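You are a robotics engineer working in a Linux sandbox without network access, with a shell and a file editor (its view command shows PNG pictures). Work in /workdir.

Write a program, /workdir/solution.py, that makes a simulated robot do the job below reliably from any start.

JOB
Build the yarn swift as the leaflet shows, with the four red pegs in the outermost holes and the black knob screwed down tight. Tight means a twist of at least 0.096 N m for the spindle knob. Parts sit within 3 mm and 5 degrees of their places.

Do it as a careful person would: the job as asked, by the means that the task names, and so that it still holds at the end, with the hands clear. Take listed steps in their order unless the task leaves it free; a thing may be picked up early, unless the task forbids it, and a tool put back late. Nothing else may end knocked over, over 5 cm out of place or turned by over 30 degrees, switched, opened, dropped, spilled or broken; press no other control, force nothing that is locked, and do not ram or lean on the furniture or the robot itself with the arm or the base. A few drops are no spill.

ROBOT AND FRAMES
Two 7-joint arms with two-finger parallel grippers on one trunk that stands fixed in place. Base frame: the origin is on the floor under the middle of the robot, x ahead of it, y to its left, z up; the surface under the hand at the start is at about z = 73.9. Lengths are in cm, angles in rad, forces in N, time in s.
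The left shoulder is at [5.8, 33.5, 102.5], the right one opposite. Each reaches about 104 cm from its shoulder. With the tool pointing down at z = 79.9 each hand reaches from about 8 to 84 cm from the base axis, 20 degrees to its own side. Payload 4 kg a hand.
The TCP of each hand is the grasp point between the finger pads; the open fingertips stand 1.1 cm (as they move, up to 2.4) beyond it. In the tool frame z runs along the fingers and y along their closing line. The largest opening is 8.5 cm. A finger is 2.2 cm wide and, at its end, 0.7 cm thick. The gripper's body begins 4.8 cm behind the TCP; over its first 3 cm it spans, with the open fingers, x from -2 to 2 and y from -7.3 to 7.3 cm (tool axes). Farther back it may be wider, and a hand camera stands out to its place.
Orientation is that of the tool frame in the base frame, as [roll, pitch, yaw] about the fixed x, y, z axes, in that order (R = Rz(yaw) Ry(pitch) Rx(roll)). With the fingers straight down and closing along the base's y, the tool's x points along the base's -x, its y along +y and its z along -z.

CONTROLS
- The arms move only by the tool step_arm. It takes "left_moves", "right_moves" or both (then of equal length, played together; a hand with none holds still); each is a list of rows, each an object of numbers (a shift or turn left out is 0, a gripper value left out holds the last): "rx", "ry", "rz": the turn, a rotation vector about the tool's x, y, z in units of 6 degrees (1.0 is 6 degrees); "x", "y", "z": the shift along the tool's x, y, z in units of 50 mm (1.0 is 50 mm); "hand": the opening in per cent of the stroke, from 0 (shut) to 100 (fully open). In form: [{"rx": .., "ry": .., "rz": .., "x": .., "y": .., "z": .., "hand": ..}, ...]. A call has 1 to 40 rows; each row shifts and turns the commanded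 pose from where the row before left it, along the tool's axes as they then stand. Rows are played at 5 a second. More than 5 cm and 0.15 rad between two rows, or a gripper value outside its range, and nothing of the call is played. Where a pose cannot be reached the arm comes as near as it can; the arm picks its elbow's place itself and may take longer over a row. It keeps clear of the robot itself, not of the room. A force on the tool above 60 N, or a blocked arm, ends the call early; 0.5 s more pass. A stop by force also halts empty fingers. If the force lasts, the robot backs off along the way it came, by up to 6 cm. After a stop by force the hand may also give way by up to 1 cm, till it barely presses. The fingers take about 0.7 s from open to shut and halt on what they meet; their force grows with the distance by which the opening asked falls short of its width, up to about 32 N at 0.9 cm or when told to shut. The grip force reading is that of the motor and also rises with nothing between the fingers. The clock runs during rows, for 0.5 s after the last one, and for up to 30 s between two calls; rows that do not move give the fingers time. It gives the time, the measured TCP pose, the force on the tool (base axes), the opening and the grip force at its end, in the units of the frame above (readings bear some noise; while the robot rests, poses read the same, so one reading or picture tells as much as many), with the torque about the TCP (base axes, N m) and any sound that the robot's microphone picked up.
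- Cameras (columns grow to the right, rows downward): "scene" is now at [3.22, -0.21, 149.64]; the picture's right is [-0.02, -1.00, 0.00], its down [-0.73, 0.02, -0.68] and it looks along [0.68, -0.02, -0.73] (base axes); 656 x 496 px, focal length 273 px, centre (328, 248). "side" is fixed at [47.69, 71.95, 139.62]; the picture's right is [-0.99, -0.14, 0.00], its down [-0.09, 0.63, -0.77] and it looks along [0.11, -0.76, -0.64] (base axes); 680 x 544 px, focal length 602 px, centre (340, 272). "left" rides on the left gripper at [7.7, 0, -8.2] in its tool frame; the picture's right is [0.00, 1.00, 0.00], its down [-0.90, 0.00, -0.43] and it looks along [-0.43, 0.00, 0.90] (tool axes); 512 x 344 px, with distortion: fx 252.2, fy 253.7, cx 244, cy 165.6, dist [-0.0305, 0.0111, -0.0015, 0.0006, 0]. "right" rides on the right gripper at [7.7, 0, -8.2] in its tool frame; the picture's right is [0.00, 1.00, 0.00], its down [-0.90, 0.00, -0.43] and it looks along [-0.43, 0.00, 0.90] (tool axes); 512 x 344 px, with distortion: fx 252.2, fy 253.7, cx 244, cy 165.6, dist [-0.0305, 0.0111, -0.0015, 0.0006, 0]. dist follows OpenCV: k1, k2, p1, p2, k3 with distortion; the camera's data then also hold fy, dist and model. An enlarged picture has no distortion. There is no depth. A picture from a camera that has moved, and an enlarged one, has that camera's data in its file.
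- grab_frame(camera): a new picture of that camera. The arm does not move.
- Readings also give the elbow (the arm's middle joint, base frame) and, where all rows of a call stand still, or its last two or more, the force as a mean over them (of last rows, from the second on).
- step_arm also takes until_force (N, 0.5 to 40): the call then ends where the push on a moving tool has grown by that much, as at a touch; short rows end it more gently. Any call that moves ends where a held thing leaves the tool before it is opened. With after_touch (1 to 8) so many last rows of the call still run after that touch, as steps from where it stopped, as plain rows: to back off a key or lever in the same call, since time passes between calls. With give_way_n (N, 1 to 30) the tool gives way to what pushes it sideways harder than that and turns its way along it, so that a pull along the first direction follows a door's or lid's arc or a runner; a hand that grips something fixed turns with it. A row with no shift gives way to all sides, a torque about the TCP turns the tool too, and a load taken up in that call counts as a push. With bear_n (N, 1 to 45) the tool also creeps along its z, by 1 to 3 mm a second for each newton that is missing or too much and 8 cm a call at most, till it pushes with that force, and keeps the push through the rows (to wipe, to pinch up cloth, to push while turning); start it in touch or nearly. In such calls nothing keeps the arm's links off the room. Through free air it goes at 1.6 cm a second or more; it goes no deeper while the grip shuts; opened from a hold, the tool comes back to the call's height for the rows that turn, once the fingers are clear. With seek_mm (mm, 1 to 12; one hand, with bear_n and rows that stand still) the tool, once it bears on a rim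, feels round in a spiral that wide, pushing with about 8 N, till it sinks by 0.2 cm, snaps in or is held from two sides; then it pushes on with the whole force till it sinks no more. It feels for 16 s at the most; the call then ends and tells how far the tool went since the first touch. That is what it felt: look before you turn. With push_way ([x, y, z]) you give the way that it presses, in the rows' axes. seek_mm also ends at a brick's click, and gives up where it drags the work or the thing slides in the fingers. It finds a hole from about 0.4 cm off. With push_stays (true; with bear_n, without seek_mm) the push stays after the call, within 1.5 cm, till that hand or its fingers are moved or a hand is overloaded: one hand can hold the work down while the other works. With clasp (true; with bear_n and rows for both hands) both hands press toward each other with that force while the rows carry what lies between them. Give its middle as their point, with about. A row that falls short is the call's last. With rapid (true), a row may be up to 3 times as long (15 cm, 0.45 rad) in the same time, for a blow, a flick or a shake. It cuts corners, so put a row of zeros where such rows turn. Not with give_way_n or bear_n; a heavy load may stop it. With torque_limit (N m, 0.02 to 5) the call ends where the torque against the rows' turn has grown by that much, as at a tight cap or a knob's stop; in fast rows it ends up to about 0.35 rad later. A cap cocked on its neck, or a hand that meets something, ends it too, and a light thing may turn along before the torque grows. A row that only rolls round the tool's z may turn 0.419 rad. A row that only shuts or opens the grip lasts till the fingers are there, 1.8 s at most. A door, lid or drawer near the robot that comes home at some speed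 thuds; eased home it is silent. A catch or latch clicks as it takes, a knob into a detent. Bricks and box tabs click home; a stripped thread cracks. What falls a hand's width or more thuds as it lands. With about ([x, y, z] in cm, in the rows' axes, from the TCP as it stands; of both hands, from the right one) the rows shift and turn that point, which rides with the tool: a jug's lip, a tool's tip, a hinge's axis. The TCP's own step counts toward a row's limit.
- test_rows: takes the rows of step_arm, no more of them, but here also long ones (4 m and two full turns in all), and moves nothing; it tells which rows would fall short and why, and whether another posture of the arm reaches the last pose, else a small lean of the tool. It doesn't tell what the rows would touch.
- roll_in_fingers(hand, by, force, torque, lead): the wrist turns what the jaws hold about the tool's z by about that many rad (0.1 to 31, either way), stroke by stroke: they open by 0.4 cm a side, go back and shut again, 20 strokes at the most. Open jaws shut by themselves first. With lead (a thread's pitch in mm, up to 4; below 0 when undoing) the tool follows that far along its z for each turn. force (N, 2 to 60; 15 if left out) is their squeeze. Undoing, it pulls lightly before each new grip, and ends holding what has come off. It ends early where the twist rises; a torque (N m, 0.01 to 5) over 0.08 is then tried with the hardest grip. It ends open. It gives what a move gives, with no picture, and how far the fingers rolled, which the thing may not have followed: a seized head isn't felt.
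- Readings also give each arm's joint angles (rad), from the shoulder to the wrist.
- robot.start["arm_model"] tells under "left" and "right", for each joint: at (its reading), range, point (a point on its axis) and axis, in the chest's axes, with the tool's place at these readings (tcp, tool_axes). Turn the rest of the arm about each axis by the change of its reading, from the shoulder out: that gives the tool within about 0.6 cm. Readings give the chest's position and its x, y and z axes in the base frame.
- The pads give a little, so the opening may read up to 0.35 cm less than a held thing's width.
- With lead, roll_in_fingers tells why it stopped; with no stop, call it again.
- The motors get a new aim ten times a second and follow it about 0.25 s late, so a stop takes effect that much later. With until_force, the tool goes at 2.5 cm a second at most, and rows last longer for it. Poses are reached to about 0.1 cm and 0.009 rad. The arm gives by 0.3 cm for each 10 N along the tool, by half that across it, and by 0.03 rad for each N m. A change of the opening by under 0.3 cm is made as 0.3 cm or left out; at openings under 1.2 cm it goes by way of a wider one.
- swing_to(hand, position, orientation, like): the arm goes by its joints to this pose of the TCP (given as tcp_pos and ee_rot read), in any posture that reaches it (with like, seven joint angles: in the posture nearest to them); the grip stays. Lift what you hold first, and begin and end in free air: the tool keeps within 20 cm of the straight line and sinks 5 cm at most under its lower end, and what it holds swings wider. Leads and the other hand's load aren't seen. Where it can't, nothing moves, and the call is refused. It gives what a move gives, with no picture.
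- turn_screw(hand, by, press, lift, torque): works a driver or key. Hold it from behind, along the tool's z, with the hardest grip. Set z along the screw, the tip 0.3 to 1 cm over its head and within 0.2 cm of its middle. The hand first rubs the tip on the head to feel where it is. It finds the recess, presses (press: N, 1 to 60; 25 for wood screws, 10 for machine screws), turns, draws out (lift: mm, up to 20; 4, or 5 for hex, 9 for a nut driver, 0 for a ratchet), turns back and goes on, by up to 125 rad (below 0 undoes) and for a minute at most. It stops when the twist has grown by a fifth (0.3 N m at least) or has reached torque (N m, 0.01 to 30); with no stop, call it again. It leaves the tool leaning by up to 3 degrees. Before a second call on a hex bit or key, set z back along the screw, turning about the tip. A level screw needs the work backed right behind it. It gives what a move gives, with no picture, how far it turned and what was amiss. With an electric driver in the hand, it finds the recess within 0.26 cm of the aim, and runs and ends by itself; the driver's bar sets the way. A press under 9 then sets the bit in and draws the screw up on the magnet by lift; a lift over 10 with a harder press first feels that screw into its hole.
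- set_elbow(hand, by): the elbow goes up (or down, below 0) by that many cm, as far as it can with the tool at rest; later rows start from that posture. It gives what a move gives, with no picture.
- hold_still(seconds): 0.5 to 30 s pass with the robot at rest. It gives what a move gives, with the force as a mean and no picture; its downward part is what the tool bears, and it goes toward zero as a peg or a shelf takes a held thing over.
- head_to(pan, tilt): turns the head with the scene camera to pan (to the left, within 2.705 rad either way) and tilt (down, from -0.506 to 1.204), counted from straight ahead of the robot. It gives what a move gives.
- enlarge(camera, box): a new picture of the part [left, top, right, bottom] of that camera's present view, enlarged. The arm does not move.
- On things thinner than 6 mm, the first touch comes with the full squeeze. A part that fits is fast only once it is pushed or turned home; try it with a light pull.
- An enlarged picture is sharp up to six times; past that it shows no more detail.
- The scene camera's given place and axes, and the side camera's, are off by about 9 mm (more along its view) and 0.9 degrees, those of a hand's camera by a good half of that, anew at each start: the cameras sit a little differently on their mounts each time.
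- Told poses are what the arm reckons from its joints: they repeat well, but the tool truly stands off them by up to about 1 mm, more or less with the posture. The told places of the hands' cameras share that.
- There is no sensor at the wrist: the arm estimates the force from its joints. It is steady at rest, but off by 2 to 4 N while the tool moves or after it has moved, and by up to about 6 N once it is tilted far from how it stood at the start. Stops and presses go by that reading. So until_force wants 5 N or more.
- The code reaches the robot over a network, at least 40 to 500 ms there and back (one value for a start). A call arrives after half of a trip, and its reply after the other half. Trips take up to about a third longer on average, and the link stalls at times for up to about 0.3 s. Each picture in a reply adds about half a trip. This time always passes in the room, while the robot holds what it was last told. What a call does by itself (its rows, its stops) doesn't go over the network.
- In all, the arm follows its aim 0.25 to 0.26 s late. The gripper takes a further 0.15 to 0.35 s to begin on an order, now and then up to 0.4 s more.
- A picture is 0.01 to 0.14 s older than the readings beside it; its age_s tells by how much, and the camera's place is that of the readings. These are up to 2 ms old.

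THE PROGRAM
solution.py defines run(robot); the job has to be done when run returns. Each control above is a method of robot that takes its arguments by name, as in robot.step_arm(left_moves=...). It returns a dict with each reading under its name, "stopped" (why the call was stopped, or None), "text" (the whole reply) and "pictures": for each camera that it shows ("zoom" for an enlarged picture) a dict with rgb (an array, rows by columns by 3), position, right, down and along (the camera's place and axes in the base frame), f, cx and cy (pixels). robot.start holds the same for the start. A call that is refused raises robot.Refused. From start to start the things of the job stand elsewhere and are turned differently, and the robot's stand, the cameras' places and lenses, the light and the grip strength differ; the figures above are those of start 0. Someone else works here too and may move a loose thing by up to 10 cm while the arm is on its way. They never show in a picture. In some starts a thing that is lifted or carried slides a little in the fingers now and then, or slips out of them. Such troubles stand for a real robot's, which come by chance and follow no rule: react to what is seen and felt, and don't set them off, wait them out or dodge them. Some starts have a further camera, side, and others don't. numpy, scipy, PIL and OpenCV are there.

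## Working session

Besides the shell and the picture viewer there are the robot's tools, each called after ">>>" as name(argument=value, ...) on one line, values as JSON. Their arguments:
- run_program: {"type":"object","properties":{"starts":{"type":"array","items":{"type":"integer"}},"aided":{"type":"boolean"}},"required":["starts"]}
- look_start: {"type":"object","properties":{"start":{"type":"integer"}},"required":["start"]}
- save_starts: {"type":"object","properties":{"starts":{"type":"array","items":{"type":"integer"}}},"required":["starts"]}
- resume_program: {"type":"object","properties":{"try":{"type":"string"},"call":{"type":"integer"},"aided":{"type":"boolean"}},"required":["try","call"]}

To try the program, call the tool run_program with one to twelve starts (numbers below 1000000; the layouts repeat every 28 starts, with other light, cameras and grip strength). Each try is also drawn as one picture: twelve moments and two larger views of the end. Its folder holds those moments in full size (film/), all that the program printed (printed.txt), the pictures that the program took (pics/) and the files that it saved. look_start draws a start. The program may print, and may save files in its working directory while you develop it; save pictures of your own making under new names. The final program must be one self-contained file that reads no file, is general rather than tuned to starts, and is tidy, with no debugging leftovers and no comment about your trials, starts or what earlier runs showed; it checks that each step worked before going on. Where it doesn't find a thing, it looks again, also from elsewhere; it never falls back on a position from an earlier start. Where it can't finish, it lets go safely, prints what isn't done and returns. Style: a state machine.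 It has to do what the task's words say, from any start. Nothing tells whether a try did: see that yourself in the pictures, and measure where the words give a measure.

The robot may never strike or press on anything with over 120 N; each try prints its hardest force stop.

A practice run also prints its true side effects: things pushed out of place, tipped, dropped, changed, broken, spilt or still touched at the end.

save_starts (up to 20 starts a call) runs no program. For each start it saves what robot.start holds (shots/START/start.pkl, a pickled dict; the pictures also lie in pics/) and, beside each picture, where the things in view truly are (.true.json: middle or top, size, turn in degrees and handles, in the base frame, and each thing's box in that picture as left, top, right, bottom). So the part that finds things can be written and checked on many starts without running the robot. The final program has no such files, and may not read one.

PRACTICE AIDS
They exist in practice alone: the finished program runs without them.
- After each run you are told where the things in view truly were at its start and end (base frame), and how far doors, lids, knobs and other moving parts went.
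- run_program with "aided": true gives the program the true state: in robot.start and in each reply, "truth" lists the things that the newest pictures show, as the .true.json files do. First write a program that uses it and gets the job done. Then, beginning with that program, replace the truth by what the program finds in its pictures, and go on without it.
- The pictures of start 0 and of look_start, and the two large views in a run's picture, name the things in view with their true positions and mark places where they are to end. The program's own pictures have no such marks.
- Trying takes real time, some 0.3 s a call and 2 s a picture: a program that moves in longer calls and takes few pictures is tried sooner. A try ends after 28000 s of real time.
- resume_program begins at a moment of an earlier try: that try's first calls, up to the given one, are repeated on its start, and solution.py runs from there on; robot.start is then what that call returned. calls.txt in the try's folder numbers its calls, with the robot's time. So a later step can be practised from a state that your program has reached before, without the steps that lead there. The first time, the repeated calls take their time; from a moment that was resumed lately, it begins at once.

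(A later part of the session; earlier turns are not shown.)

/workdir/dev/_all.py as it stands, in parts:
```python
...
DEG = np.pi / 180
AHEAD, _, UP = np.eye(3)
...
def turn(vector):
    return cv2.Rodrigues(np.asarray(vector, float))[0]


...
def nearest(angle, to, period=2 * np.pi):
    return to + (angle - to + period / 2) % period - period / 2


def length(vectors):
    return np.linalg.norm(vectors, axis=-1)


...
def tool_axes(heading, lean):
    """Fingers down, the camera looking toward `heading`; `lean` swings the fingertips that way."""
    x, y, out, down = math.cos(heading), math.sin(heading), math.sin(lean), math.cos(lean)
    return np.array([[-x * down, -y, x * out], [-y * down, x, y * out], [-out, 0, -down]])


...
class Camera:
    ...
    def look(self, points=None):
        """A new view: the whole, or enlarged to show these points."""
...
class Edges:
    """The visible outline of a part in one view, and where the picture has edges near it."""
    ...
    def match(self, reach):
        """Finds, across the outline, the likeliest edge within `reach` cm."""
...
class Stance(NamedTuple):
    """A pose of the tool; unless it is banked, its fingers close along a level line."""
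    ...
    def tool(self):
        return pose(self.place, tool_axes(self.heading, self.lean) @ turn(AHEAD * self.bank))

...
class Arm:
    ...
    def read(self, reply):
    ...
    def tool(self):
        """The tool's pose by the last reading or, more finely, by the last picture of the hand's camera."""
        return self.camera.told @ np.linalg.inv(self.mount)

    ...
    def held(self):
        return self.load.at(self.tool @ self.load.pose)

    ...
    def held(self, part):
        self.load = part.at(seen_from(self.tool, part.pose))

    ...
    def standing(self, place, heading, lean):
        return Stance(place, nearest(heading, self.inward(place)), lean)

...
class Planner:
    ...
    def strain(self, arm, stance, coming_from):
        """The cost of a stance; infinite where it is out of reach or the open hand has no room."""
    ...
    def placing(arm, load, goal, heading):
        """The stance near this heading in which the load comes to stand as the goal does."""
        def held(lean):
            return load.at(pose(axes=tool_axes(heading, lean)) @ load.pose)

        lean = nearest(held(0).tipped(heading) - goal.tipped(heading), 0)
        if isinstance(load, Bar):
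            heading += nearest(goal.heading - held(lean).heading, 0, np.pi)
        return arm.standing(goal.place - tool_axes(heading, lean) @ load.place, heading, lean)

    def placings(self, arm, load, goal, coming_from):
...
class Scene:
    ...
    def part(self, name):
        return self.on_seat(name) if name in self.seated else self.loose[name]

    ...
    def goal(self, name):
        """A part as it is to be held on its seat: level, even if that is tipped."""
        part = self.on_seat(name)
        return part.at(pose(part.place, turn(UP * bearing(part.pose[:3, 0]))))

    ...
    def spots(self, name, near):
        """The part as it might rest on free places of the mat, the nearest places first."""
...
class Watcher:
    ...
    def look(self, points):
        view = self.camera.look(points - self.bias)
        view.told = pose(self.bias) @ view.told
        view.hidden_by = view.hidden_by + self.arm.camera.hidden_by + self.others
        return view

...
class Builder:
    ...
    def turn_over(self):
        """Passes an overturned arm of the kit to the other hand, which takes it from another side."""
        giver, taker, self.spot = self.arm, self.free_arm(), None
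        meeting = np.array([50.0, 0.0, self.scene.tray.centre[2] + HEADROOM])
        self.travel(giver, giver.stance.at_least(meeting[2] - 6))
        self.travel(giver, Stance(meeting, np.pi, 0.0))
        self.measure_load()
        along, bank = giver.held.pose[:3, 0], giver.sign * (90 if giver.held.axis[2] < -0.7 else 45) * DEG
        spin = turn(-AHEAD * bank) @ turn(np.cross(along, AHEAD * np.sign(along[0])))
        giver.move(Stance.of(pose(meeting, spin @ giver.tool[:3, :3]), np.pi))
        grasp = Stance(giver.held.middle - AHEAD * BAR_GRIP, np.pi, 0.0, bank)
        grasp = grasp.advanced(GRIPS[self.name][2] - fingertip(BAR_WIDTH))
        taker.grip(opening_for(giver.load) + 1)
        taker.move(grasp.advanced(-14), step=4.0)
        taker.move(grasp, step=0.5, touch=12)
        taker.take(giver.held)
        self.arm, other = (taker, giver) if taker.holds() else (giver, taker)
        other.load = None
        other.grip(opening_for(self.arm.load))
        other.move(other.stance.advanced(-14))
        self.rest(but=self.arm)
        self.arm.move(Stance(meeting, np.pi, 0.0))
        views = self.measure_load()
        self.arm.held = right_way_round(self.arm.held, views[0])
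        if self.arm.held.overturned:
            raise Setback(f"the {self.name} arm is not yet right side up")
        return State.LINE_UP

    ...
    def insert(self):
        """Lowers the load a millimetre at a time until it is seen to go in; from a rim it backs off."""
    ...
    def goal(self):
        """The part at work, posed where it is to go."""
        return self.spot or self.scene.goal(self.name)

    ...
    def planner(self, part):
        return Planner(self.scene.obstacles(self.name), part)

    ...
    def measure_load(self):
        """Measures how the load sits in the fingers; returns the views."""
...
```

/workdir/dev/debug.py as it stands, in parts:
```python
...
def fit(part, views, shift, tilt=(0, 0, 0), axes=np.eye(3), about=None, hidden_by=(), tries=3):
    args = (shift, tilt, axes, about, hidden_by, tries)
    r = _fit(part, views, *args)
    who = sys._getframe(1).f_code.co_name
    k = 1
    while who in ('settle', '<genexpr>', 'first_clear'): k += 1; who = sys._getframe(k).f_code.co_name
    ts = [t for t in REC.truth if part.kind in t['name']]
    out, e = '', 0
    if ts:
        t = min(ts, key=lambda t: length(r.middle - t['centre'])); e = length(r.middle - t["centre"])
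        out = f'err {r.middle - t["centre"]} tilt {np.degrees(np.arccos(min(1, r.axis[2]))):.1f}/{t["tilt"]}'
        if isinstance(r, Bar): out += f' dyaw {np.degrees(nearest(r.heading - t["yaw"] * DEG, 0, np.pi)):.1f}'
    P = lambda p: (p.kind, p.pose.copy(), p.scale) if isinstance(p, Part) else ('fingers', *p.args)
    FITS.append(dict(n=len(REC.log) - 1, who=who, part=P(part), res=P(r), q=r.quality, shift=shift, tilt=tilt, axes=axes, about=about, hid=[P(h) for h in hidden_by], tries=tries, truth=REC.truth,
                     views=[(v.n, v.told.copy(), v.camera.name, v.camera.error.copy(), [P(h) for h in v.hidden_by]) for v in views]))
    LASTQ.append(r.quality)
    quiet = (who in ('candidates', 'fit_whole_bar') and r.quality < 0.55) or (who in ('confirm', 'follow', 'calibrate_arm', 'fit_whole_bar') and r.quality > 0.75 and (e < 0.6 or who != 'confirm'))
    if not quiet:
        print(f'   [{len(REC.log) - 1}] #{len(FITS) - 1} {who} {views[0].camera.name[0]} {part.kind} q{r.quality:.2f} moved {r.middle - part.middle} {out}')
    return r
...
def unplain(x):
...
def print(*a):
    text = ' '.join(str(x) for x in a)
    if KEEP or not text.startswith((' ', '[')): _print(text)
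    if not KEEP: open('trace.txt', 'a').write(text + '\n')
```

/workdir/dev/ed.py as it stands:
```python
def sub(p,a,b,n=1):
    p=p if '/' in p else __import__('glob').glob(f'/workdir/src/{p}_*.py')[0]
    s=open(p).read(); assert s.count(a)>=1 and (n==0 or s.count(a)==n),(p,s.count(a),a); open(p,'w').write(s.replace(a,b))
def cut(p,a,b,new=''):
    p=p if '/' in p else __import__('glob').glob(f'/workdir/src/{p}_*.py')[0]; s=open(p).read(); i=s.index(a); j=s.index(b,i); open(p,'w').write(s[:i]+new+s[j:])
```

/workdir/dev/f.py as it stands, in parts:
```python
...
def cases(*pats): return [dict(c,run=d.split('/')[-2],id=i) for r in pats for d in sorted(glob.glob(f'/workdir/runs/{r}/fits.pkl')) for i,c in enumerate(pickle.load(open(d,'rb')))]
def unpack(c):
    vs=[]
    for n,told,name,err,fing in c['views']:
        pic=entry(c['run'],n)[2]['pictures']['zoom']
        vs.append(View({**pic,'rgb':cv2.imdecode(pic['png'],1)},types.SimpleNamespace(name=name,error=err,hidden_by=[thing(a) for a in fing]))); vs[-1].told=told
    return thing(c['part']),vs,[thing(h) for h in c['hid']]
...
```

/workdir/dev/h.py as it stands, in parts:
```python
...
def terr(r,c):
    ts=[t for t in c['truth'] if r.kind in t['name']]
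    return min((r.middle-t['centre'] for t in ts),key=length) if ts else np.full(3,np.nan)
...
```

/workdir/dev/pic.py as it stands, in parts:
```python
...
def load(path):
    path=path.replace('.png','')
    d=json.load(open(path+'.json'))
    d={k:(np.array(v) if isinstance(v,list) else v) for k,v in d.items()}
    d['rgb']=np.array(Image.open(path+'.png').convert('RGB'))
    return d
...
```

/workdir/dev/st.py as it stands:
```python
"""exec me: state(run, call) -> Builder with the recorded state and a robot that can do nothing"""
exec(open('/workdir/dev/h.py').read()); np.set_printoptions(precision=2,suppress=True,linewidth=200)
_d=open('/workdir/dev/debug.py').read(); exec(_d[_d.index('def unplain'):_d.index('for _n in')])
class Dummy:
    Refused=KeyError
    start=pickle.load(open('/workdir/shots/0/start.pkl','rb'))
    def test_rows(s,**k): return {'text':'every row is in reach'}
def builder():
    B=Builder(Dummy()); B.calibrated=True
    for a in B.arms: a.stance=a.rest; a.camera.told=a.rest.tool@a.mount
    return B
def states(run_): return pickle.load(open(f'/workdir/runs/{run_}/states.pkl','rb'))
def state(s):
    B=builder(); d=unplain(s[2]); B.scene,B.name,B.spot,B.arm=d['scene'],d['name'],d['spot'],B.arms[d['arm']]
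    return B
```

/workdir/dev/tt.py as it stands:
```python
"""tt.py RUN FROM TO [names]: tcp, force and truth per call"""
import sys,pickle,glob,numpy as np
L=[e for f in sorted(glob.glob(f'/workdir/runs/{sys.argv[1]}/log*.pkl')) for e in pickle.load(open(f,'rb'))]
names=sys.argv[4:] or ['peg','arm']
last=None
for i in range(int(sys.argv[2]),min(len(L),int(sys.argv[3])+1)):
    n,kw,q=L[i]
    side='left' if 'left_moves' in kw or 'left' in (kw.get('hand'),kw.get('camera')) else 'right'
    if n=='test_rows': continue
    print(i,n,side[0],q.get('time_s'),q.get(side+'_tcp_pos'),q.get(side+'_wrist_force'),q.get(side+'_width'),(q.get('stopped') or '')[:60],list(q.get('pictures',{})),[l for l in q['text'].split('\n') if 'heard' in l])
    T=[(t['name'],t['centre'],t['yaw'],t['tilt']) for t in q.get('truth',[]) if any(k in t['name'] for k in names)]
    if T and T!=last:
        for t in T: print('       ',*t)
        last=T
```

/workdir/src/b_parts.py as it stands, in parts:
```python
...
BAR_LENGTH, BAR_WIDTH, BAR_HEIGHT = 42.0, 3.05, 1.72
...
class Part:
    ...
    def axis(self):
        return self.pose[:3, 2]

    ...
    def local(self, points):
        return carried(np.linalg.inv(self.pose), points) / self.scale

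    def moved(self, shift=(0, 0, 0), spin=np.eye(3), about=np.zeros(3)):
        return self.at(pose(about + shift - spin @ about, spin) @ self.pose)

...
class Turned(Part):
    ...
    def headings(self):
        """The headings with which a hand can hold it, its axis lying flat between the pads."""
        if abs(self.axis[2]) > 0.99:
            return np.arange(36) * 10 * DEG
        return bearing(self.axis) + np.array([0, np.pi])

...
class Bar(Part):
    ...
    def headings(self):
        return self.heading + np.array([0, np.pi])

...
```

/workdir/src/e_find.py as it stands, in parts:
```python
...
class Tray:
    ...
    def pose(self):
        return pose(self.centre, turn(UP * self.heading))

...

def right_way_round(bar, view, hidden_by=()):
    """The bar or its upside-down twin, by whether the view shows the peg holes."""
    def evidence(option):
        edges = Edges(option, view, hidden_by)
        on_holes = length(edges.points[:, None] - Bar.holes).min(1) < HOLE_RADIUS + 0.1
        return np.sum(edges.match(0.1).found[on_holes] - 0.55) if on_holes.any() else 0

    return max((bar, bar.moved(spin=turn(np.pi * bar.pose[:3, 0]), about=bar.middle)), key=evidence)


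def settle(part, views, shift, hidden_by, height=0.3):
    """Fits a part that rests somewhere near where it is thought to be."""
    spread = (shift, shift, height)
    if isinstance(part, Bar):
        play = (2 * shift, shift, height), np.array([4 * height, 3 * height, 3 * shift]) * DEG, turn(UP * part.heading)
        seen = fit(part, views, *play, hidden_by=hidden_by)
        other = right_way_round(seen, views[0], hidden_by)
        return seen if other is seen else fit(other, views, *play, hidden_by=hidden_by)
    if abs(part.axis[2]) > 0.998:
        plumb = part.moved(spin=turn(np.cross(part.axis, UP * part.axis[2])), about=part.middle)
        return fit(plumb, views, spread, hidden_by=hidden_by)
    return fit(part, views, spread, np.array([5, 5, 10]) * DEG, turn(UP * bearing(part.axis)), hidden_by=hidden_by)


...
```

```bash
cd /workdir && cut -c1-170 runs/028_start9/trace.txt | head -110
```

```text
[1] t=0 SURVEY pale left
   [9] #3 confirm s peg q0.74 moved [ 0.02  0.01 -0.01] err [ 0.25  0.17 -0.17] tilt 0.0/0
   [13] #8 candidates s pale q0.86 moved [ 0.41 -0.49  0.16] err [ 2.09 -0.26 -1.77] tilt 162.9/102 dyaw 5.4
   [13] #9 candidates s pale q0.88 moved [-1.45  1.15 -0.79] err [ 0.9  -0.27 -0.68] tilt 77.9/102 dyaw 3.6
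   [13] #10 candidates s pale q0.94 moved [-0.67  0.2   0.55] err [ 0.23 -0.07 -0.12] tilt 102.7/102 dyaw 1.3
   [13] #11 candidates s pale q0.64 moved [-1.41  1.58 -1.02] err [ 0.94  0.16 -0.9 ] tilt 18.0/102 dyaw 3.8
   [13] #12 candidates s pale q0.87 moved [-0.09  0.39 -0.14] err [ 0.85  0.55 -1.04] tilt 162.1/102 dyaw 2.8
   [13] #14 candidates s pale q0.72 moved [-0.51 -0.34  0.7 ] err [-0.3  -0.47  0.27] tilt 154.9/102 dyaw 2.5
   [13] #15 candidates s pale q0.73 moved [-0.71  2.21 -1.74] err [ 1.64  0.78 -1.63] tilt 69.0/102 dyaw 5.4
   [13] #16 candidates s pale q0.82 moved [-0.16 -0.04 -0.19] err [ 1.47  0.74 -1.82] tilt 102.0/102 dyaw 4.2
   [14] #25 candidates s pale q0.69 moved [2.73 0.97 1.19] err [ 40.73 -66.1   -1.87] tilt 156.3/102 dyaw 68.9
   [14] #26 candidates s pale q0.89 moved [-0.6  -0.3   0.07] err [ 36.68 -67.66  -2.81] tilt 65.2/102 dyaw 69.4
   [15] #30 candidates s pale q0.73 moved [-0.35  0.47  0.44] err [22.51  2.26 -3.38] tilt 166.1/102 dyaw -23.9
   [15] #32 candidates s pale q0.77 moved [-0.39  0.13  0.44] err [21.62  0.84 -2.47] tilt 165.9/102 dyaw -22.6
   [15] #33 candidates s pale q0.70 moved [0.31 0.03 0.53] err [22.16  0.74 -1.76] tilt 86.3/102 dyaw -22.9
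   [15] #34 candidates s pale q0.68 moved [0.38 0.04 0.47] err [21.68  0.58 -1.32] tilt 85.9/102 dyaw -23.0
   [15] #36 candidates s pale q0.59 moved [-0.31 -2.73 -2.16] err [20.99 -2.19 -3.95] tilt 28.0/102 dyaw -23.4
   [15] #38 candidates s pale q0.77 moved [ 0.43 -1.61  0.23] err [22.41  0.94 -2.  ] tilt 145.5/102 dyaw -24.3
   [15] #40 candidates s pale q0.68 moved [-0.21  1.69  0.1 ] err [21.07  4.32 -1.39] tilt 159.1/102 dyaw -22.2
   [15] #41 candidates s pale q0.83 moved [-0.25 -0.37 -0.09] err [21.6   0.34 -2.38] tilt 57.6/102 dyaw -23.4
   [15] #42 candidates s pale q0.68 moved [-0.04 -0.06  0.04] err [21.56  0.28 -2.34] tilt 122.8/102 dyaw -24.6
   [15] #43 candidates s pale q0.84 moved [-0.18 -0.6  -0.13] err [21.12 -0.07 -1.91] tilt 57.4/102 dyaw -23.4
   [15] #44 candidates s pale q0.69 moved [-0.16 -0.11  0.16] err [20.95 -0.18 -1.75] tilt 122.8/102 dyaw -24.2
   [15] #46 candidates s pale q0.63 moved [-0.04 -0.01  0.03] err [21.15  0.52 -4.88] tilt 119.2/102 dyaw -23.2
   [15] #48 candidates s pale q0.61 moved [-0.12 -0.02 -0.43] err [20.25  0.68 -4.6 ] tilt 119.6/102 dyaw -22.4
[15] t=316.7 CHOOSE pale left
[16] t=316.7 FETCH pale left
   grasp left [60.3  28.52 78.94] h121 l5
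   [22] #49 sight l pale q0.94 moved [-0.02 -0.3  -0.3 ] err [ 0.2  -0.37 -0.42] tilt 103.3/102 dyaw -0.0
   [22] #50 sight l pale q0.81 moved [ 0.2  -0.44  0.07] err [ 0.41 -0.82 -0.35] tilt 76.7/102 dyaw 0.0
   grasp left [60.46 28.01 79.13] h121 l0
   [26] #51 sight l pale q0.79 moved [ 0.47 -0.99 -0.4 ] err [ 0.72 -1.45 -0.25] tilt 76.7/102 dyaw -0.0
   grasp left [60.8  27.32 79.18] h121 l0
   [30] #52 sight l pale q0.82 moved [-0.28  0.55 -0.6 ] err [ 0.3  -0.6  -0.38] tilt 76.7/102 dyaw 0.0
   [30] #53 sight l pale q0.92 moved [-0.12  0.26 -0.06] err [ 0.18 -0.34 -0.44] tilt 103.4/102 dyaw 0.0
   grasp left [62.99 22.58 79.67] h-54 l-5
   [34] #54 sight l pale q0.95 moved [-0.17  0.35 -0.53] err [-0.1   0.26 -0.5 ] tilt 103.4/102 dyaw 0.0
   [34] #55 sight l pale q0.82 moved [ 0.1  -0.22  0.01] err [ 0.01  0.04 -0.5 ] tilt 76.6/102 dyaw 0.0
   grasp left [63.01 22.54 79.46] h-54 l-5
   [38] #56 sight l pale q0.83 moved [-0.33  0.73 -0.32] err [-0.24  0.6  -0.47] tilt 76.6/102 dyaw 0.0
   grasp left [62.68 23.27 79.12] h-55 l-5
   [42] #57 sight l pale q0.74 moved [-0.73  1.53 -0.22] err [-0.97  2.13 -0.7 ] tilt 76.6/102 dyaw 0.0
   [42] #58 sight l pale q0.92 moved [ 0.83 -1.78  0.12] err [-0.14  0.35 -0.57] tilt 103.5/102 dyaw 0.0
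fetch: the pale does not keep still
[42] t=351.6 RECOVER pale left
[43] t=354.8 SURVEY pale left
[55] t=360.6 CHOOSE pale left
[56] t=360.6 FETCH pale left
   grasp left [62.91 22.74 79.66] h-54 l-5
   [60] #67 sight l pale q0.93 moved [-0.08  0.28 -0.54] err [-0.09  0.34 -0.53] tilt 103.5/102 dyaw 0.0
   [60] #68 sight l pale q0.78 moved [-0.53  1.13 -0.1 ] err [-0.62  1.47 -0.63] tilt 76.6/102 dyaw 0.0
   grasp left [62.37 24.   78.99] h-56 l0
   [64] #69 sight l pale q0.77 moved [-0.53  1.06 -0.06] err [-1.15  2.53 -0.69] tilt 76.6/102 dyaw 0.0
   grasp left [61.84 25.05 78.94] h-57 l0
   [68] #70 sight l pale q0.74 moved [-0.03  0.11 -0.04] err [-1.18  2.64 -0.74] tilt 76.6/102 dyaw 0.0
   [70] #71 fetch l pale q0.87 moved [-0.03  0.02  0.16] err [-1.21  2.65 -0.57] tilt 76.7/102 dyaw 0.0
fetch: the pale is not in the hand
[71] t=381.8 RECOVER pale left
[75] t=389.2 SURVEY pale left
   [87] #80 candidates s pale q0.73 moved [-0.15 -0.9   0.91] err [ 1.63 -0.65 -1.04] tilt 161.5/99 dyaw 6.0
   [87] #81 candidates s pale q0.90 moved [-1.43  1.07 -0.75] err [ 0.81 -0.33 -0.53] tilt 81.0/99 dyaw 3.7
   [87] #82 candidates s pale q0.58 moved [-1.77  0.63 -0.07] err [ 0.48 -0.78  0.15] tilt 19.5/99 dyaw 4.4
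   [87] #83 candidates s pale q0.84 moved [-0.99  0.01  0.96] err [-0.51 -0.77  1.1 ] tilt 160.2/99 dyaw 3.9
   [87] #85 candidates s pale q0.65 moved [-0.5   0.82  0.11] err [ 0.69 -0.03 -0.66] tilt 144.6/99 dyaw 6.1
   [87] #86 candidates s pale q0.71 moved [ 0.39  0.07 -1.6 ] err [ 2.63 -1.34 -1.39] tilt 72.0/99 dyaw 4.9
   [88] #95 candidates s pale q0.76 moved [-0.22 -0.01 -0.03] err [ 38.42 -66.79  -3.  ] tilt 157.2/99 dyaw 68.7
   [88] #96 candidates s pale q0.89 moved [-0.6  -0.3   0.07] err [ 37.28 -67.36  -2.71] tilt 65.2/99 dyaw 69.4
   [89] #99 candidates s pale q0.63 moved [ 0.48  0.19 -1.12] err [23.63  1.43 -3.95] tilt 6.9/99 dyaw -24.5
   [89] #101 candidates s pale q0.68 moved [0.26 0.23 0.57] err [22.7   1.25 -1.62] tilt 86.4/99 dyaw -22.9
   [89] #102 candidates s pale q0.68 moved [0.35 0.3  0.48] err [22.25  1.13 -1.21] tilt 85.8/99 dyaw -23.0
   [89] #104 candidates s pale q0.58 moved [-0.3  -2.79 -2.16] err [21.6  -1.95 -3.85] tilt 28.0/99 dyaw -23.2
   [89] #106 candidates s pale q0.75 moved [ 0.47 -2.46  0.24] err [22.86 -2.38 -1.56] tilt 145.5/99 dyaw -22.5
   [89] #108 candidates s pale q0.68 moved [-0.1   0.22  0.09] err [21.88  3.2  -1.39] tilt 159.1/99 dyaw -22.3
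   [89] #109 candidates s pale q0.82 moved [-0.22 -0.36 -0.11] err [22.22  0.65 -2.3 ] tilt 57.6/99 dyaw -23.4
   [89] #110 candidates s pale q0.67 moved [-0.14 -0.1   0.14] err [22.08  0.55 -2.16] tilt 122.7/99 dyaw -24.2
   [89] #111 candidates s pale q0.86 moved [-0.17 -0.86 -0.12] err [21.73 -0.03 -1.81] tilt 57.5/99 dyaw -23.4
   [89] #112 candidates s pale q0.70 moved [-0.11 -0.11  0.11] err [21.62 -0.14 -1.7 ] tilt 122.8/99 dyaw -24.1
   [89] #114 candidates s pale q0.65 moved [-0.11  0.32 -0.46] err [21.47  2.3  -5.14] tilt 119.5/99 dyaw -22.6
   [89] #116 candidates s pale q0.62 moved [ 0.01  0.29 -0.03] err [21.12  2.02 -4.27] tilt 119.4/99 dyaw -22.9
[89] t=394.8 CHOOSE pale left
[90] t=394.8 FETCH pale left
   grasp left [60.31 27.62 78.61] h125 l-5
   [95] #117 sight l pale q0.94 moved [-0.55 -0.12  0.03] err [ 0.26 -0.45 -0.51] tilt 80.8/99 dyaw -0.4
   grasp left [62.43 22.19 78.82] h-54 l-15
   [99] #118 sight l pale q0.94 moved [-0.03 -0.01  0.  ] err [ 0.24 -0.47 -0.51] tilt 80.8/99 dyaw -0.4
   [101] #119 fetch l pale q0.95 moved [-0.01 -0.01  0.  ] err [ 0.22 -0.47 -0.5 ] tilt 80.7/99 dyaw -0.5
[102] t=424.6 TURN_OVER pale left
   [108] #120 likeliest l pale q0.99 moved [0.16 0.05 0.4 ] err [ 0.62 -0.01 -0.3 ] tilt 89.8/90 dyaw -0.3
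   [121] #121 likeliest r pale q0.78 moved [-0.19 -0.01  0.05] err [ 0.35 -0.01  0.08] tilt 179.2/1 dyaw 0.4
   [121] #122 likeliest r pale q0.78 moved [-0.18 -0.01  0.04] err [ 0.35 -0.01  0.07] tilt 179.3/1 dyaw 0.4
turn_over: the pale arm is not yet right side up
[121] t=464.3 RECOVER pale right
[126] t=480.3 SURVEY pale right
   [138] #130 candidates s pale q0.65 moved [-1.9  -0.12 -0.3 ] err [ 3.36 -0.12 -0.63] tilt 1.1/11 dyaw 0.4
   [138] #131 candidates s pale q0.59 moved [-0.25  0.54  0.07] err [4.58 0.55 0.38] tilt 90.0/11 dyaw 0.6
   [138] #135 candidates s pale q0.55 moved [ 0.7  -0.24  0.5 ] err [ 5.66 -0.13 -0.09] tilt 122.6/11 dyaw 0.3
   [139] #143 candidates s pale q0.89 moved [-0.61 -0.3   0.07] err [ 48.68 -41.77   0.38] tilt 65.2/11 dyaw 5.4
   [140] #146 candidates s pale q0.64 moved [ 0.38  0.18 -1.03] err [34.93 27.03 -0.77] tilt 7.0/11 dyaw -88.2
   [140] #147 candidates s pale q0.80 moved [ 0.16 -0.13 -0.14] err [35.09 26.9  -0.9 ] tilt 173.2/11 dyaw -87.8
   [140] #149 candidates s pale q0.77 moved [ 0.21  1.03 -0.34] err [34.13 28.41 -0.08] tilt 174.0/11 dyaw -87.2
   [140] #150 candidates s pale q0.67 moved [0.34 0.33 0.48] err [34.18 26.95  1.4 ] tilt 86.4/11 dyaw -87.0
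   [140] #151 candidates s pale q0.69 moved [0.42 0.4  0.41] err [33.72 26.83  1.82] tilt 86.0/11 dyaw -86.8
   [140] #153 candidates s pale q0.60 moved [-0.31 -2.68 -2.17] err [33.   23.76 -0.75] tilt 28.0/11 dyaw -87.4
   [140] #155 candidates s pale q0.75 moved [ 0.45 -2.53  0.26] err [34.37 23.68  1.42] tilt 145.6/11 dyaw -87.6
   [140] #157 candidates s pale q0.69 moved [-0.1  -0.54  0.13] err [33.16 28.03  1.86] tilt 158.9/11 dyaw -86.2
   [140] #158 candidates s pale q0.82 moved [-0.26 -0.18 -0.09] err [33.58 26.44  0.82] tilt 57.6/11 dyaw -87.3
   [140] #159 candidates s pale q0.68 moved [-0.1   0.04  0.09] err [33.49 26.47  0.91] tilt 122.8/11 dyaw -88.4
   [140] #160 candidates s pale q0.85 moved [-0.21 -0.47 -0.11] err [33.09 25.96  1.31] tilt 57.5/11 dyaw -87.4
   [140] #161 candidates s pale q0.69 moved [-0.18 -0.29  0.19] err [32.91 25.67  1.49] tilt 122.9/11 dyaw -87.9
   [140] #163 candidates s pale q0.62 moved [ 0.01 -0.21 -0.  ] err [33.19 24.93 -1.63] tilt 119.3/11 dyaw -86.7
```

View /workdir/runs/028_start9/film.png

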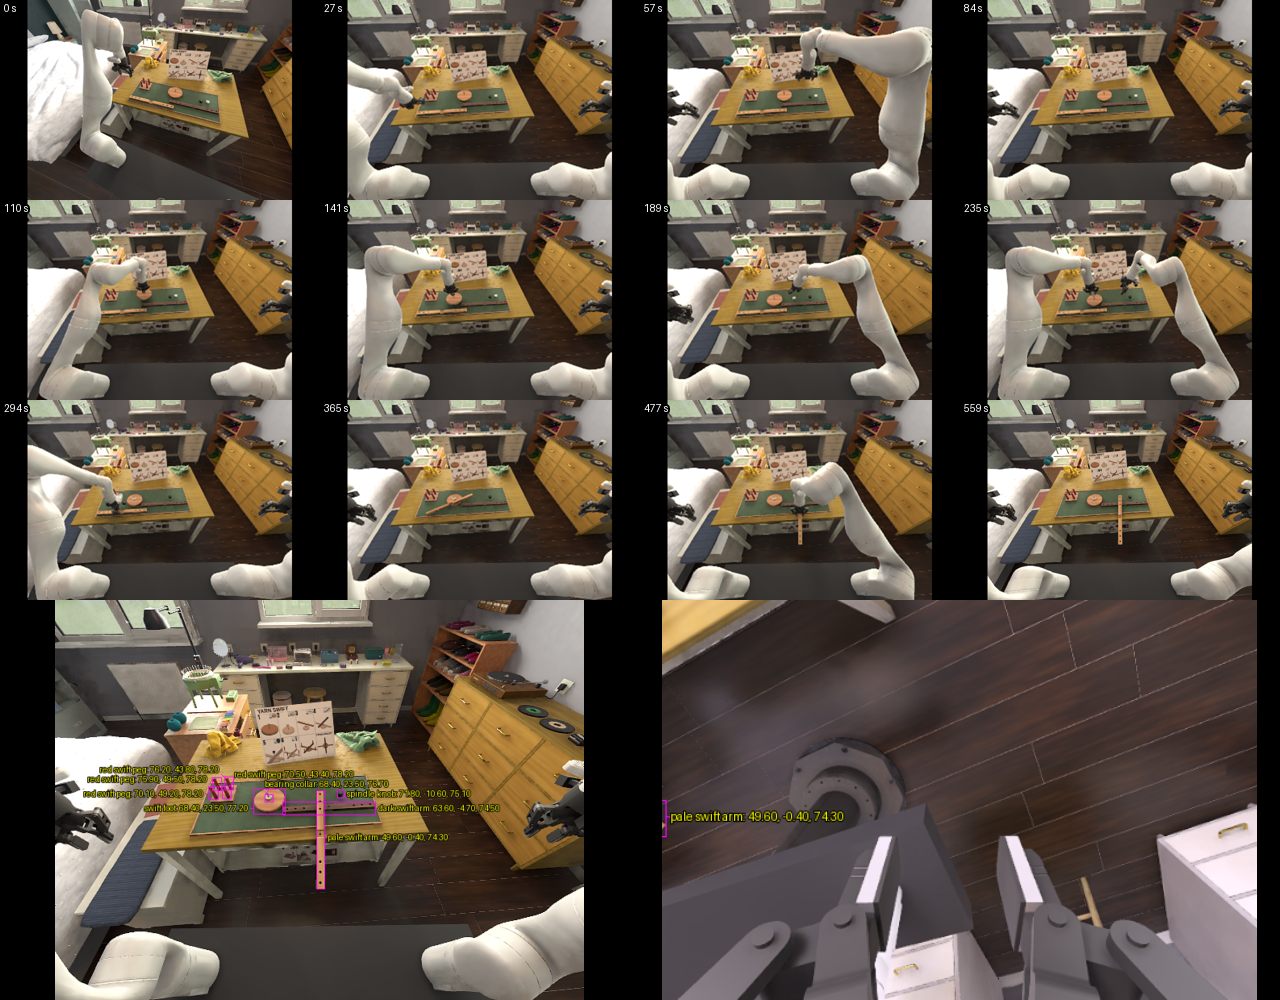

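```bash
cd /workdir && cat > /tmp/t.py <<'EOF'
exec(open('/workdir/dev/st.py').read())
s=[s for s in states('028_start9') if s[0]==121][0]; B=state(s); d=unplain(s[2])
for a,(a.camera.error,a.load,a.mount) in zip(B.arms,d['arms']): pass
B.arm.stance=Stance(np.array([50,0,93.]),np.pi,0.); B.arm.camera.told=B.arm.stance.tool@B.arm.mount
print(B.arm.load.pose, B.arm.held.pose)
sp=list(B.scene.spots('pale',B.arm.held.place)); print(len(sp))
for g in sp[:3]:
    P=B.planner(g)
    for h in g.headings():
        st=P.placing(B.arm,B.arm.load,g,h); print(g.place,st,P.strain(B.arm,st,np.pi))
EOF
python3 /tmp/t.py; python3 dev/tt.py 028_start9 102 126 pale | cut -c1-150
```

```text
[[-1.    0.01 -0.01  3.13]
 [-0.01 -1.   -0.    0.02]
 [-0.01 -0.    1.    1.03]
 [ 0.    0.    0.    1.  ]] [[-1.    0.01 -0.01 53.13]
 [ 0.01  1.    0.   -0.02]
 [ 0.01  0.   -1.   91.97]
 [ 0.    0.    0.    1.  ]]
79
[57.72  0.34 73.72] Stance(place=array([57.53,  3.48, 74.71]), heading=np.float64(1.6394047872490338), lean=np.float64(-0.011844712890181075), bank=0.0) inf
[57.72  0.34 73.72] Stance(place=array([57.92, -2.8 , 74.71]), heading=np.float64(4.780997440838828), lean=np.float64(-0.011844712890181075), bank=0.0) inf
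[57.82 -1.15 73.72] Stance(place=array([57.62,  1.98, 74.71]), heading=np.float64(1.6394047872490338), lean=np.float64(-0.011844712890181075), bank=0.0) inf
[57.82 -1.15 73.72] Stance(place=array([58.01, -4.29, 74.71]), heading=np.float64(4.780997440838828), lean=np.float64(-0.011844712890181075), bank=0.0) inf
[57.63  1.84 73.72] Stance(place=array([57.44,  4.98, 74.71]), heading=np.float64(1.6394047872490347), lean=np.float64(-0.011844712890181075), bank=0.0) inf
[57.63  1.84 73.72] Stance(place=array([57.83, -1.3 , 74.71]), heading=np.float64(4.780997440838828), lean=np.float64(-0.011844712890181075), bank=0.0) inf
102 step_arm l 424.6 [62.38, 22.23, 78.93] [0.8, 0.7, -0.9] 1.72  [] []
        pale swift arm [61.0, 25.2, 77.5] -66.0 90
103 step_arm l 428.7 [62.35, 22.21, 80.87] [-0.1, 1.0, -4.5] 1.72  [] []
        pale swift arm [61.0, 25.2, 79.4] -66.0 90
104 step_arm l 430.2 [62.33, 22.17, 81.93] [-2.0, 0.7, -3.0] 1.72  [] []
        pale swift arm [61.0, 25.2, 80.5] -66.0 90
105 step_arm l 431.9 [62.39, 22.27, 86.72] [-0.3, 0.4, -4.4] 1.72  [] []
        pale swift arm [61.0, 25.3, 85.3] -66.0 90
106 step_arm l 435.4 [50.04, -0.07, 92.67] [-0.2, 1.6, -3.1] 1.72  [] []
        pale swift arm [46.4, 0.0, 92.1] 0.0 90
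107 enlarge l None None None None  ['zoom'] []
108 enlarge l None None None None  ['zoom'] []
109 step_arm l 438.7 [50.01, -0.0, 92.74] [0.7, -0.6, -2.7] 1.72  [] []
        pale swift arm [46.6, -0.8, 91.9] 0.0 45
110 step_arm r 440.2 [29.94, -54.92, 104.9] [1.1, 1.1, 1.9] 5.64  [] []
111 step_arm r 443.9 [43.8, -12.12, 103.04] [1.7, 2.3, -2.6] 5.64  [] []
112 step_arm r 451.0 [43.76, -2.27, 93.23] [1.8, 3.0, -0.7] 5.64  [] []
113 step_arm r 452.5 [43.78, -2.22, 93.27] [2.2, 3.6, 0.9] 3.07  [] []
        pale swift arm [46.6, -0.9, 91.9] 0.0 45
114 step_arm l 453.8 [50.0, 0.02, 92.76] [0.7, -1.6, -1.7] 4.55  [] []
        pale swift arm [46.6, -0.9, 91.7] 0.0 45
115 step_arm l 456.1 [47.59, 9.73, 102.5] [0.0, -0.9, -2.6] 4.55  [] []
116 step_arm l 457.5 [47.59, 9.73, 102.5] [0.0, -0.8, -2.5] 4.55  [] []
118 step_arm l 461.6 [29.86, 54.99, 105.2] [0.4, 0.5, -2.4] 4.55  [] []
119 step_arm r 464.3 [49.96, -0.09, 92.59] [2.1, 1.0, 0.2] 3.07  [] []
        pale swift arm [52.8, -0.1, 90.6] -1.0 1
120 enlarge r None None None None  ['zoom'] []
121 enlarge r None None None None  ['zoom'] []
122 hold_still r 467.3 [49.96, -0.1, 92.59] [2.1, 0.9, 0.2] 3.07  [] []
123 step_arm r 474.7 [49.9, -0.15, 78.36] [1.7, 2.4, 0.1] 3.07  [] []
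        pale swift arm [52.7, -0.2, 76.4] -1.0 1
124 step_arm r 477.2 [49.91, -0.11, 78.39] [2.3, 2.6, 1.6] 4.16  [] []
        pale swift arm [49.6, -0.4, 74.3] -1.0 12
125 step_arm r 478.6 [49.97, -0.13, 82.09] [2.3, 1.0, 2.5] 4.16  [] []
        pale swift arm [49.6, -0.4, 74.3] -1.0 11
126 step_arm r 480.3 [49.89, -0.05, 86.4] [1.6, 2.2, 1.3] 4.16  [] []
```

```bash
cd /workdir && python3 - <<'EOF'
import sys; sys.path.insert(0,'dev')
from ed import *
cut('e','def right_way_round','def settle','''def marks(bar, view, hidden_by):
    """For each point on the bar's ends and holes, whether the view shows it."""
    edges = Edges(bar, view, hidden_by)
    on_marks = abs(edges.points[:, 1]) < BAR_WIDTH / 2 - 0.1
    return edges.match(0.06).found[on_marks] if on_marks.any() else np.zeros(0)


def fit_either_way(bar, views, *play, hidden_by=()):
    """Fits a bar and its upside-down twin; long edges prove little, so the ends and holes decide."""
    seen = fit(bar, views, *play, hidden_by=hidden_by)
    shown, eye = marks(seen, views[0], hidden_by), seen.local(views[0].eye)
    if np.sum(shown - 0.5) < 25 and abs(eye[2] - BAR_HEIGHT / 2) > 0.45 * abs(eye[1]):
        twin = fit(seen.moved(spin=turn(np.pi * seen.pose[:3, 0]), about=seen.middle), views, *play, hidden_by=hidden_by)
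        twin_shown = marks(twin, views[0], hidden_by)
        if np.sum(twin_shown - 0.5) > np.sum(shown - 0.5) + 5:
            seen, shown = twin, twin_shown
    seen.quality *= np.sqrt((shown.sum() + 5) / (len(shown) + 5))
    return seen


''')
cut('e','        play = (2 * shift','    if abs(part.axis[2]) > 0.998','''        tilt = np.array([4 * height, 3 * height, 3 * shift]) * DEG
        return fit_either_way(part, views, (2 * shift, shift, height), tilt, turn(UP * part.heading),
                              hidden_by=hidden_by)
''')
sub('g','''        if isinstance(load, Bar):
            heading += nearest(goal.heading - held(lean).heading, 0, np.pi)
''','''        if isinstance(load, Bar):
            heading += nearest(goal.heading - held(lean).heading, 0, np.pi)
            return arm.standing(goal.middle - tool_axes(heading, lean) @ load.middle, heading, lean)
''')
sub('k','np.array([50.0, 0.0,','np.array([60.0, 0.0,')
sub('k','''        views = self.measure_load()
        self.arm.held = right_way_round(self.arm.held, views[0])
''','''        view = self.arm.camera.look()
        self.arm.held = fit_either_way(self.arm.held, [view], (0.7, 0.1, 0.5), (0, 4 * DEG, 0), self.arm.tool[:3, :3])
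''')
EOF
sed -i "s/'settle', '<genexpr>', 'first_clear'/'settle', '<genexpr>', 'likeliest', 'fit_either_way'/; s/(who in ('candidates', 'fit_whole_bar') and r.quality < 0.55)/(who in ('candidates', 'fit_whole_bar') and r.quality < (0.85 if isinstance(r, Bar) and who == 'candidates' else 0.55))/" dev/debug.py
cat > dev/c4.py <<'EOF'
import sys; A=sys.argv[1:]; sys.argv=['x']
exec(open('/workdir/dev/f.py').read())
import collections
R=collections.defaultdict(list)
for run_ in A:
    for c in cases(run_):
        if c['part'][0] in ('pale','dark') and c['who'] in ('confirm','sight','fetch')+(('candidates','likeliest') if '028' in run_ else ()) and c['q']>(0.76 if c['who']=='candidates' else 0):
            p,vs,hid=unpack(c); 
            r=settle(p,vs,c['shift'][1],hid,c['shift'][2]) if c['who']!='likeliest' else fit_either_way(p,vs[:1],(0.7,.1,.5),(0,4*DEG,0),c['axes'])
            m=marks(r,vs[0],hid); e=terr(r,c); tl=np.degrees(np.arccos(np.clip(r.axis[2],-1,1))); tt=[t['tilt'] for t in c['truth'] if r.kind in t['name']]
            R[c['who']].append((c['q'],r.quality,m.sum(),len(m),length(e)))
            if '028' in run_ or r.quality<0.85 or tl>20: print(c['run'],c['id'],c['who'],'q %.2f->%.2f'%(c['q'],r.quality),m.sum(),len(m),e,round(tl),tt)
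for k,v in R.items():
    v=np.array(v); print(k,len(v),'mean',np.nanmean(v,0).round(2),'min',v.min(0))
EOF
(timeout 550 python3 dev/c4.py 026_start* > /tmp/a.txt 2>&1 &) ; timeout 550 python3 dev/c4.py 028_start9 | head -70; sleep 45; cat /tmp/a.txt
```

```text
028_start9 1 confirm q 0.98->0.98 91 91 [ 0.04 -0.04  0.07] 0 [0]
028_start9 8 candidates q 0.86->0.64 6 15 [ 2.09 -0.26 -1.78] 163 [102]
028_start9 9 candidates q 0.88->0.92 83 86 [ 0.23 -0.07 -0.12] 103 [102]
028_start9 10 candidates q 0.94->0.92 83 86 [ 0.22 -0.07 -0.11] 103 [102]
028_start9 12 candidates q 0.87->0.70 8 15 [ 0.85  0.55 -1.04] 162 [102]
028_start9 16 candidates q 0.82->0.71 57 77 [ 1.48  0.75 -1.83] 102 [102]
028_start9 26 candidates q 0.89->0.69 1 5 [ 36.68 -67.66  -2.81] 65 [102]
028_start9 32 candidates q 0.77->0.60 5 11 [21.65  0.94 -2.5 ] 166 [102]
028_start9 38 candidates q 0.77->0.54 5 12 [21.91  2.22 -2.14] 146 [102]
028_start9 41 candidates q 0.83->0.70 7 12 [21.6   0.34 -2.38] 58 [102]
028_start9 43 candidates q 0.84->0.75 7 10 [21.12 -0.07 -1.91] 57 [102]
028_start9 49 sight q 0.94->0.94 10 10 [ 0.2  -0.37 -0.42] 103 [102]
028_start9 50 sight q 0.81->0.74 34 42 [ 0.47 -0.95 -0.32] 77 [102]
028_start9 51 sight q 0.79->0.64 20 33 [ 0.72 -1.45 -0.25] 77 [102]
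028_start9 52 sight q 0.82->0.62 19 36 [ 0.3  -0.6  -0.38] 77 [102]
028_start9 53 sight q 0.92->0.86 8 10 [ 0.18 -0.34 -0.44] 103 [102]
028_start9 54 sight q 0.95->0.81 6 10 [-0.1   0.26 -0.5 ] 103 [102]
028_start9 55 sight q 0.82->0.78 36 41 [ 0.01  0.03 -0.5 ] 77 [102]
028_start9 56 sight q 0.83->0.77 30 36 [-0.24  0.6  -0.47] 77 [102]
028_start9 57 sight q 0.74->0.49 18 48 [-0.97  2.13 -0.7 ] 77 [102]
028_start9 58 sight q 0.92->0.89 9 10 [-0.14  0.35 -0.57] 103 [102]
028_start9 60 confirm q 0.96->0.94 83 87 [ 0.05 -0.04  0.04] 103 [102]
028_start9 61 confirm q 0.98->0.98 92 92 [ 0.04 -0.04  0.06] 0 [0]
028_start9 67 sight q 0.93->0.75 4 9 [-0.09  0.34 -0.53] 103 [102]
028_start9 68 sight q 0.78->0.57 25 49 [-0.61  1.45 -0.64] 77 [102]
028_start9 69 sight q 0.77->0.69 32 41 [-1.15  2.53 -0.69] 77 [102]
028_start9 70 sight q 0.74->0.61 27 42 [-1.18  2.64 -0.74] 77 [102]
028_start9 71 fetch q 0.87->0.87 0.0 0 [-1.21  2.65 -0.57] 77 [102]
028_start9 73 confirm q 0.98->0.98 92 92 [ 0.04 -0.04  0.06] 0 [0]
028_start9 81 candidates q 0.90->0.93 85 89 [ 0.11 -0.01 -0.02] 99 [99]
028_start9 83 candidates q 0.84->0.66 73 88 [-0.78 -0.65 -0.99] 18 [99]
028_start9 96 candidates q 0.89->0.69 1 5 [ 37.28 -67.36  -2.71] 65 [99]
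028_start9 109 candidates q 0.82->0.69 7 12 [22.22  0.65 -2.3 ] 58 [99]
028_start9 111 candidates q 0.86->0.79 7 9 [21.73 -0.03 -1.81] 57 [99]
028_start9 117 sight q 0.94->0.94 0.0 0 [ 0.26 -0.45 -0.51] 81 [99]
028_start9 118 sight q 0.94->0.94 0.0 0 [ 0.24 -0.47 -0.51] 81 [99]
028_start9 119 fetch q 0.95->0.95 0.0 0 [ 0.22 -0.47 -0.5 ] 81 [99]
028_start9 120 likeliest q 0.99->0.98 0.0 0 [ 0.64 -0.04 -0.2 ] 90 [90]
028_start9 121 likeliest q 0.78->0.69 27 27 [ 0.35 -0.04 -0.11] 178 [1]
028_start9 122 likeliest q 0.78->0.69 27 27 [ 0.35 -0.04 -0.11] 178 [1]
028_start9 124 confirm q 0.94->0.94 92 92 [ 0.04 -0.04  0.06] 0 [0]
028_start9 143 candidates q 0.89->0.69 1 5 [ 48.68 -41.77   0.38] 65 [11]
028_start9 147 candidates q 0.80->0.66 6 11 [35.06 26.89 -0.88] 173 [11]
028_start9 149 candidates q 0.77->0.66 7 11 [34.07 28.42 -0.04] 174 [11]
028_start9 158 candidates q 0.82->0.68 6 11 [33.58 26.44  0.82] 58 [11]
028_start9 160 candidates q 0.85->0.79 8 10 [33.09 25.96  1.31] 57 [11]
028_start9 166 sight q 0.41->0.28 6 18 [32.5  26.31  0.39] 173 [11]
028_start9 169 candidates q 1.00->1.00 0.0 0 [33.99 34.58  0.4 ] 90 [11]
028_start9 171 confirm q 0.56->0.40 3 11 [34.79 33.73  0.48] 89 [11]
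028_start9 172 confirm q 0.94->0.94 92 92 [ 0.04 -0.04  0.06] 0 [0]
028_start9 193 candidates q 0.89->0.69 1 5 [ 48.68 -41.76   0.38] 65 [11]
028_start9 197 candidates q 0.81->0.49 44 75 [35.03 27.64 -0.89] 7 [11]
028_start9 199 candidates q 0.77->0.67 7 11 [33.77 26.77  0.59] 166 [11]
028_start9 208 candidates q 0.81->0.65 6 12 [33.65 26.44  0.76] 58 [11]
028_start9 210 candidates q 0.85->0.78 7 9 [33.14 25.83  1.27] 57 [11]
028_start9 216 sight q 0.42->0.25 3 17 [31.96 25.7   0.59] 173 [11]
028_start9 219 candidates q 1.00->1.00 0.0 0 [33.96 35.33  0.4 ] 90 [11]
028_start9 221 confirm q 0.57->0.42 6 15 [34.73 34.77  0.49] 89 [11]
028_start9 222 confirm q 0.94->0.94 91 91 [ 0.04 -0.04  0.06] 0 [0]
028_start9 242 candidates q 0.81->0.62 2 7 [ 57.39 -41.33   0.23] 65 [11]
028_start9 246 candidates q 0.80->0.55 3 12 [35.22 26.45 -1.  ] 173 [11]
028_start9 257 candidates q 0.81->0.70 7 11 [33.57 26.43  0.84] 58 [11]
028_start9 259 candidates q 0.86->0.76 6 9 [33.13 25.53  1.3 ] 57 [11]
028_start9 265 sight q 0.42->0.20 0 17 [31.91 26.75  0.68] 173 [11]
028_start9 268 candidates q 1.00->1.00 0.0 0 [34.03 34.33  0.39] 90 [11]
confirm 9 mean [ 0.87  0.83 71.33 73.67 10.91] min [ 0.56  0.4   3.   11.    0.07]
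candidates 32 mean [ 0.85  0.73 17.06 22.84 34.79] min [0.77 0.49 0.   0.   0.11]
sight 19 mean [ 0.78  0.67 15.11 24.68  7.57] min [0.41 0.2  0.   0.   0.5 ]
fetch 2 mean [0.91 0.91 0.   0.   1.85] min [0.87 0.87 0.   0.   0.73]
likeliest 3 mean [ 0.85  0.79 18.   18.    0.47] min [0.78 0.69 0.   0.   0.37]
confirm 78 mean [ 0.97  0.97 97.42 97.47  0.1 ] min [ 0.94  0.94 91.   91.    0.04]
sight 25 mean [ 0.98  0.98 58.76 58.84  0.1 ] min [ 0.95  0.95 54.   54.    0.04]
fetch 25 mean [ 0.98  0.98 38.64 38.64  0.1 ] min [ 0.93  0.93 31.   31.    0.04]
```

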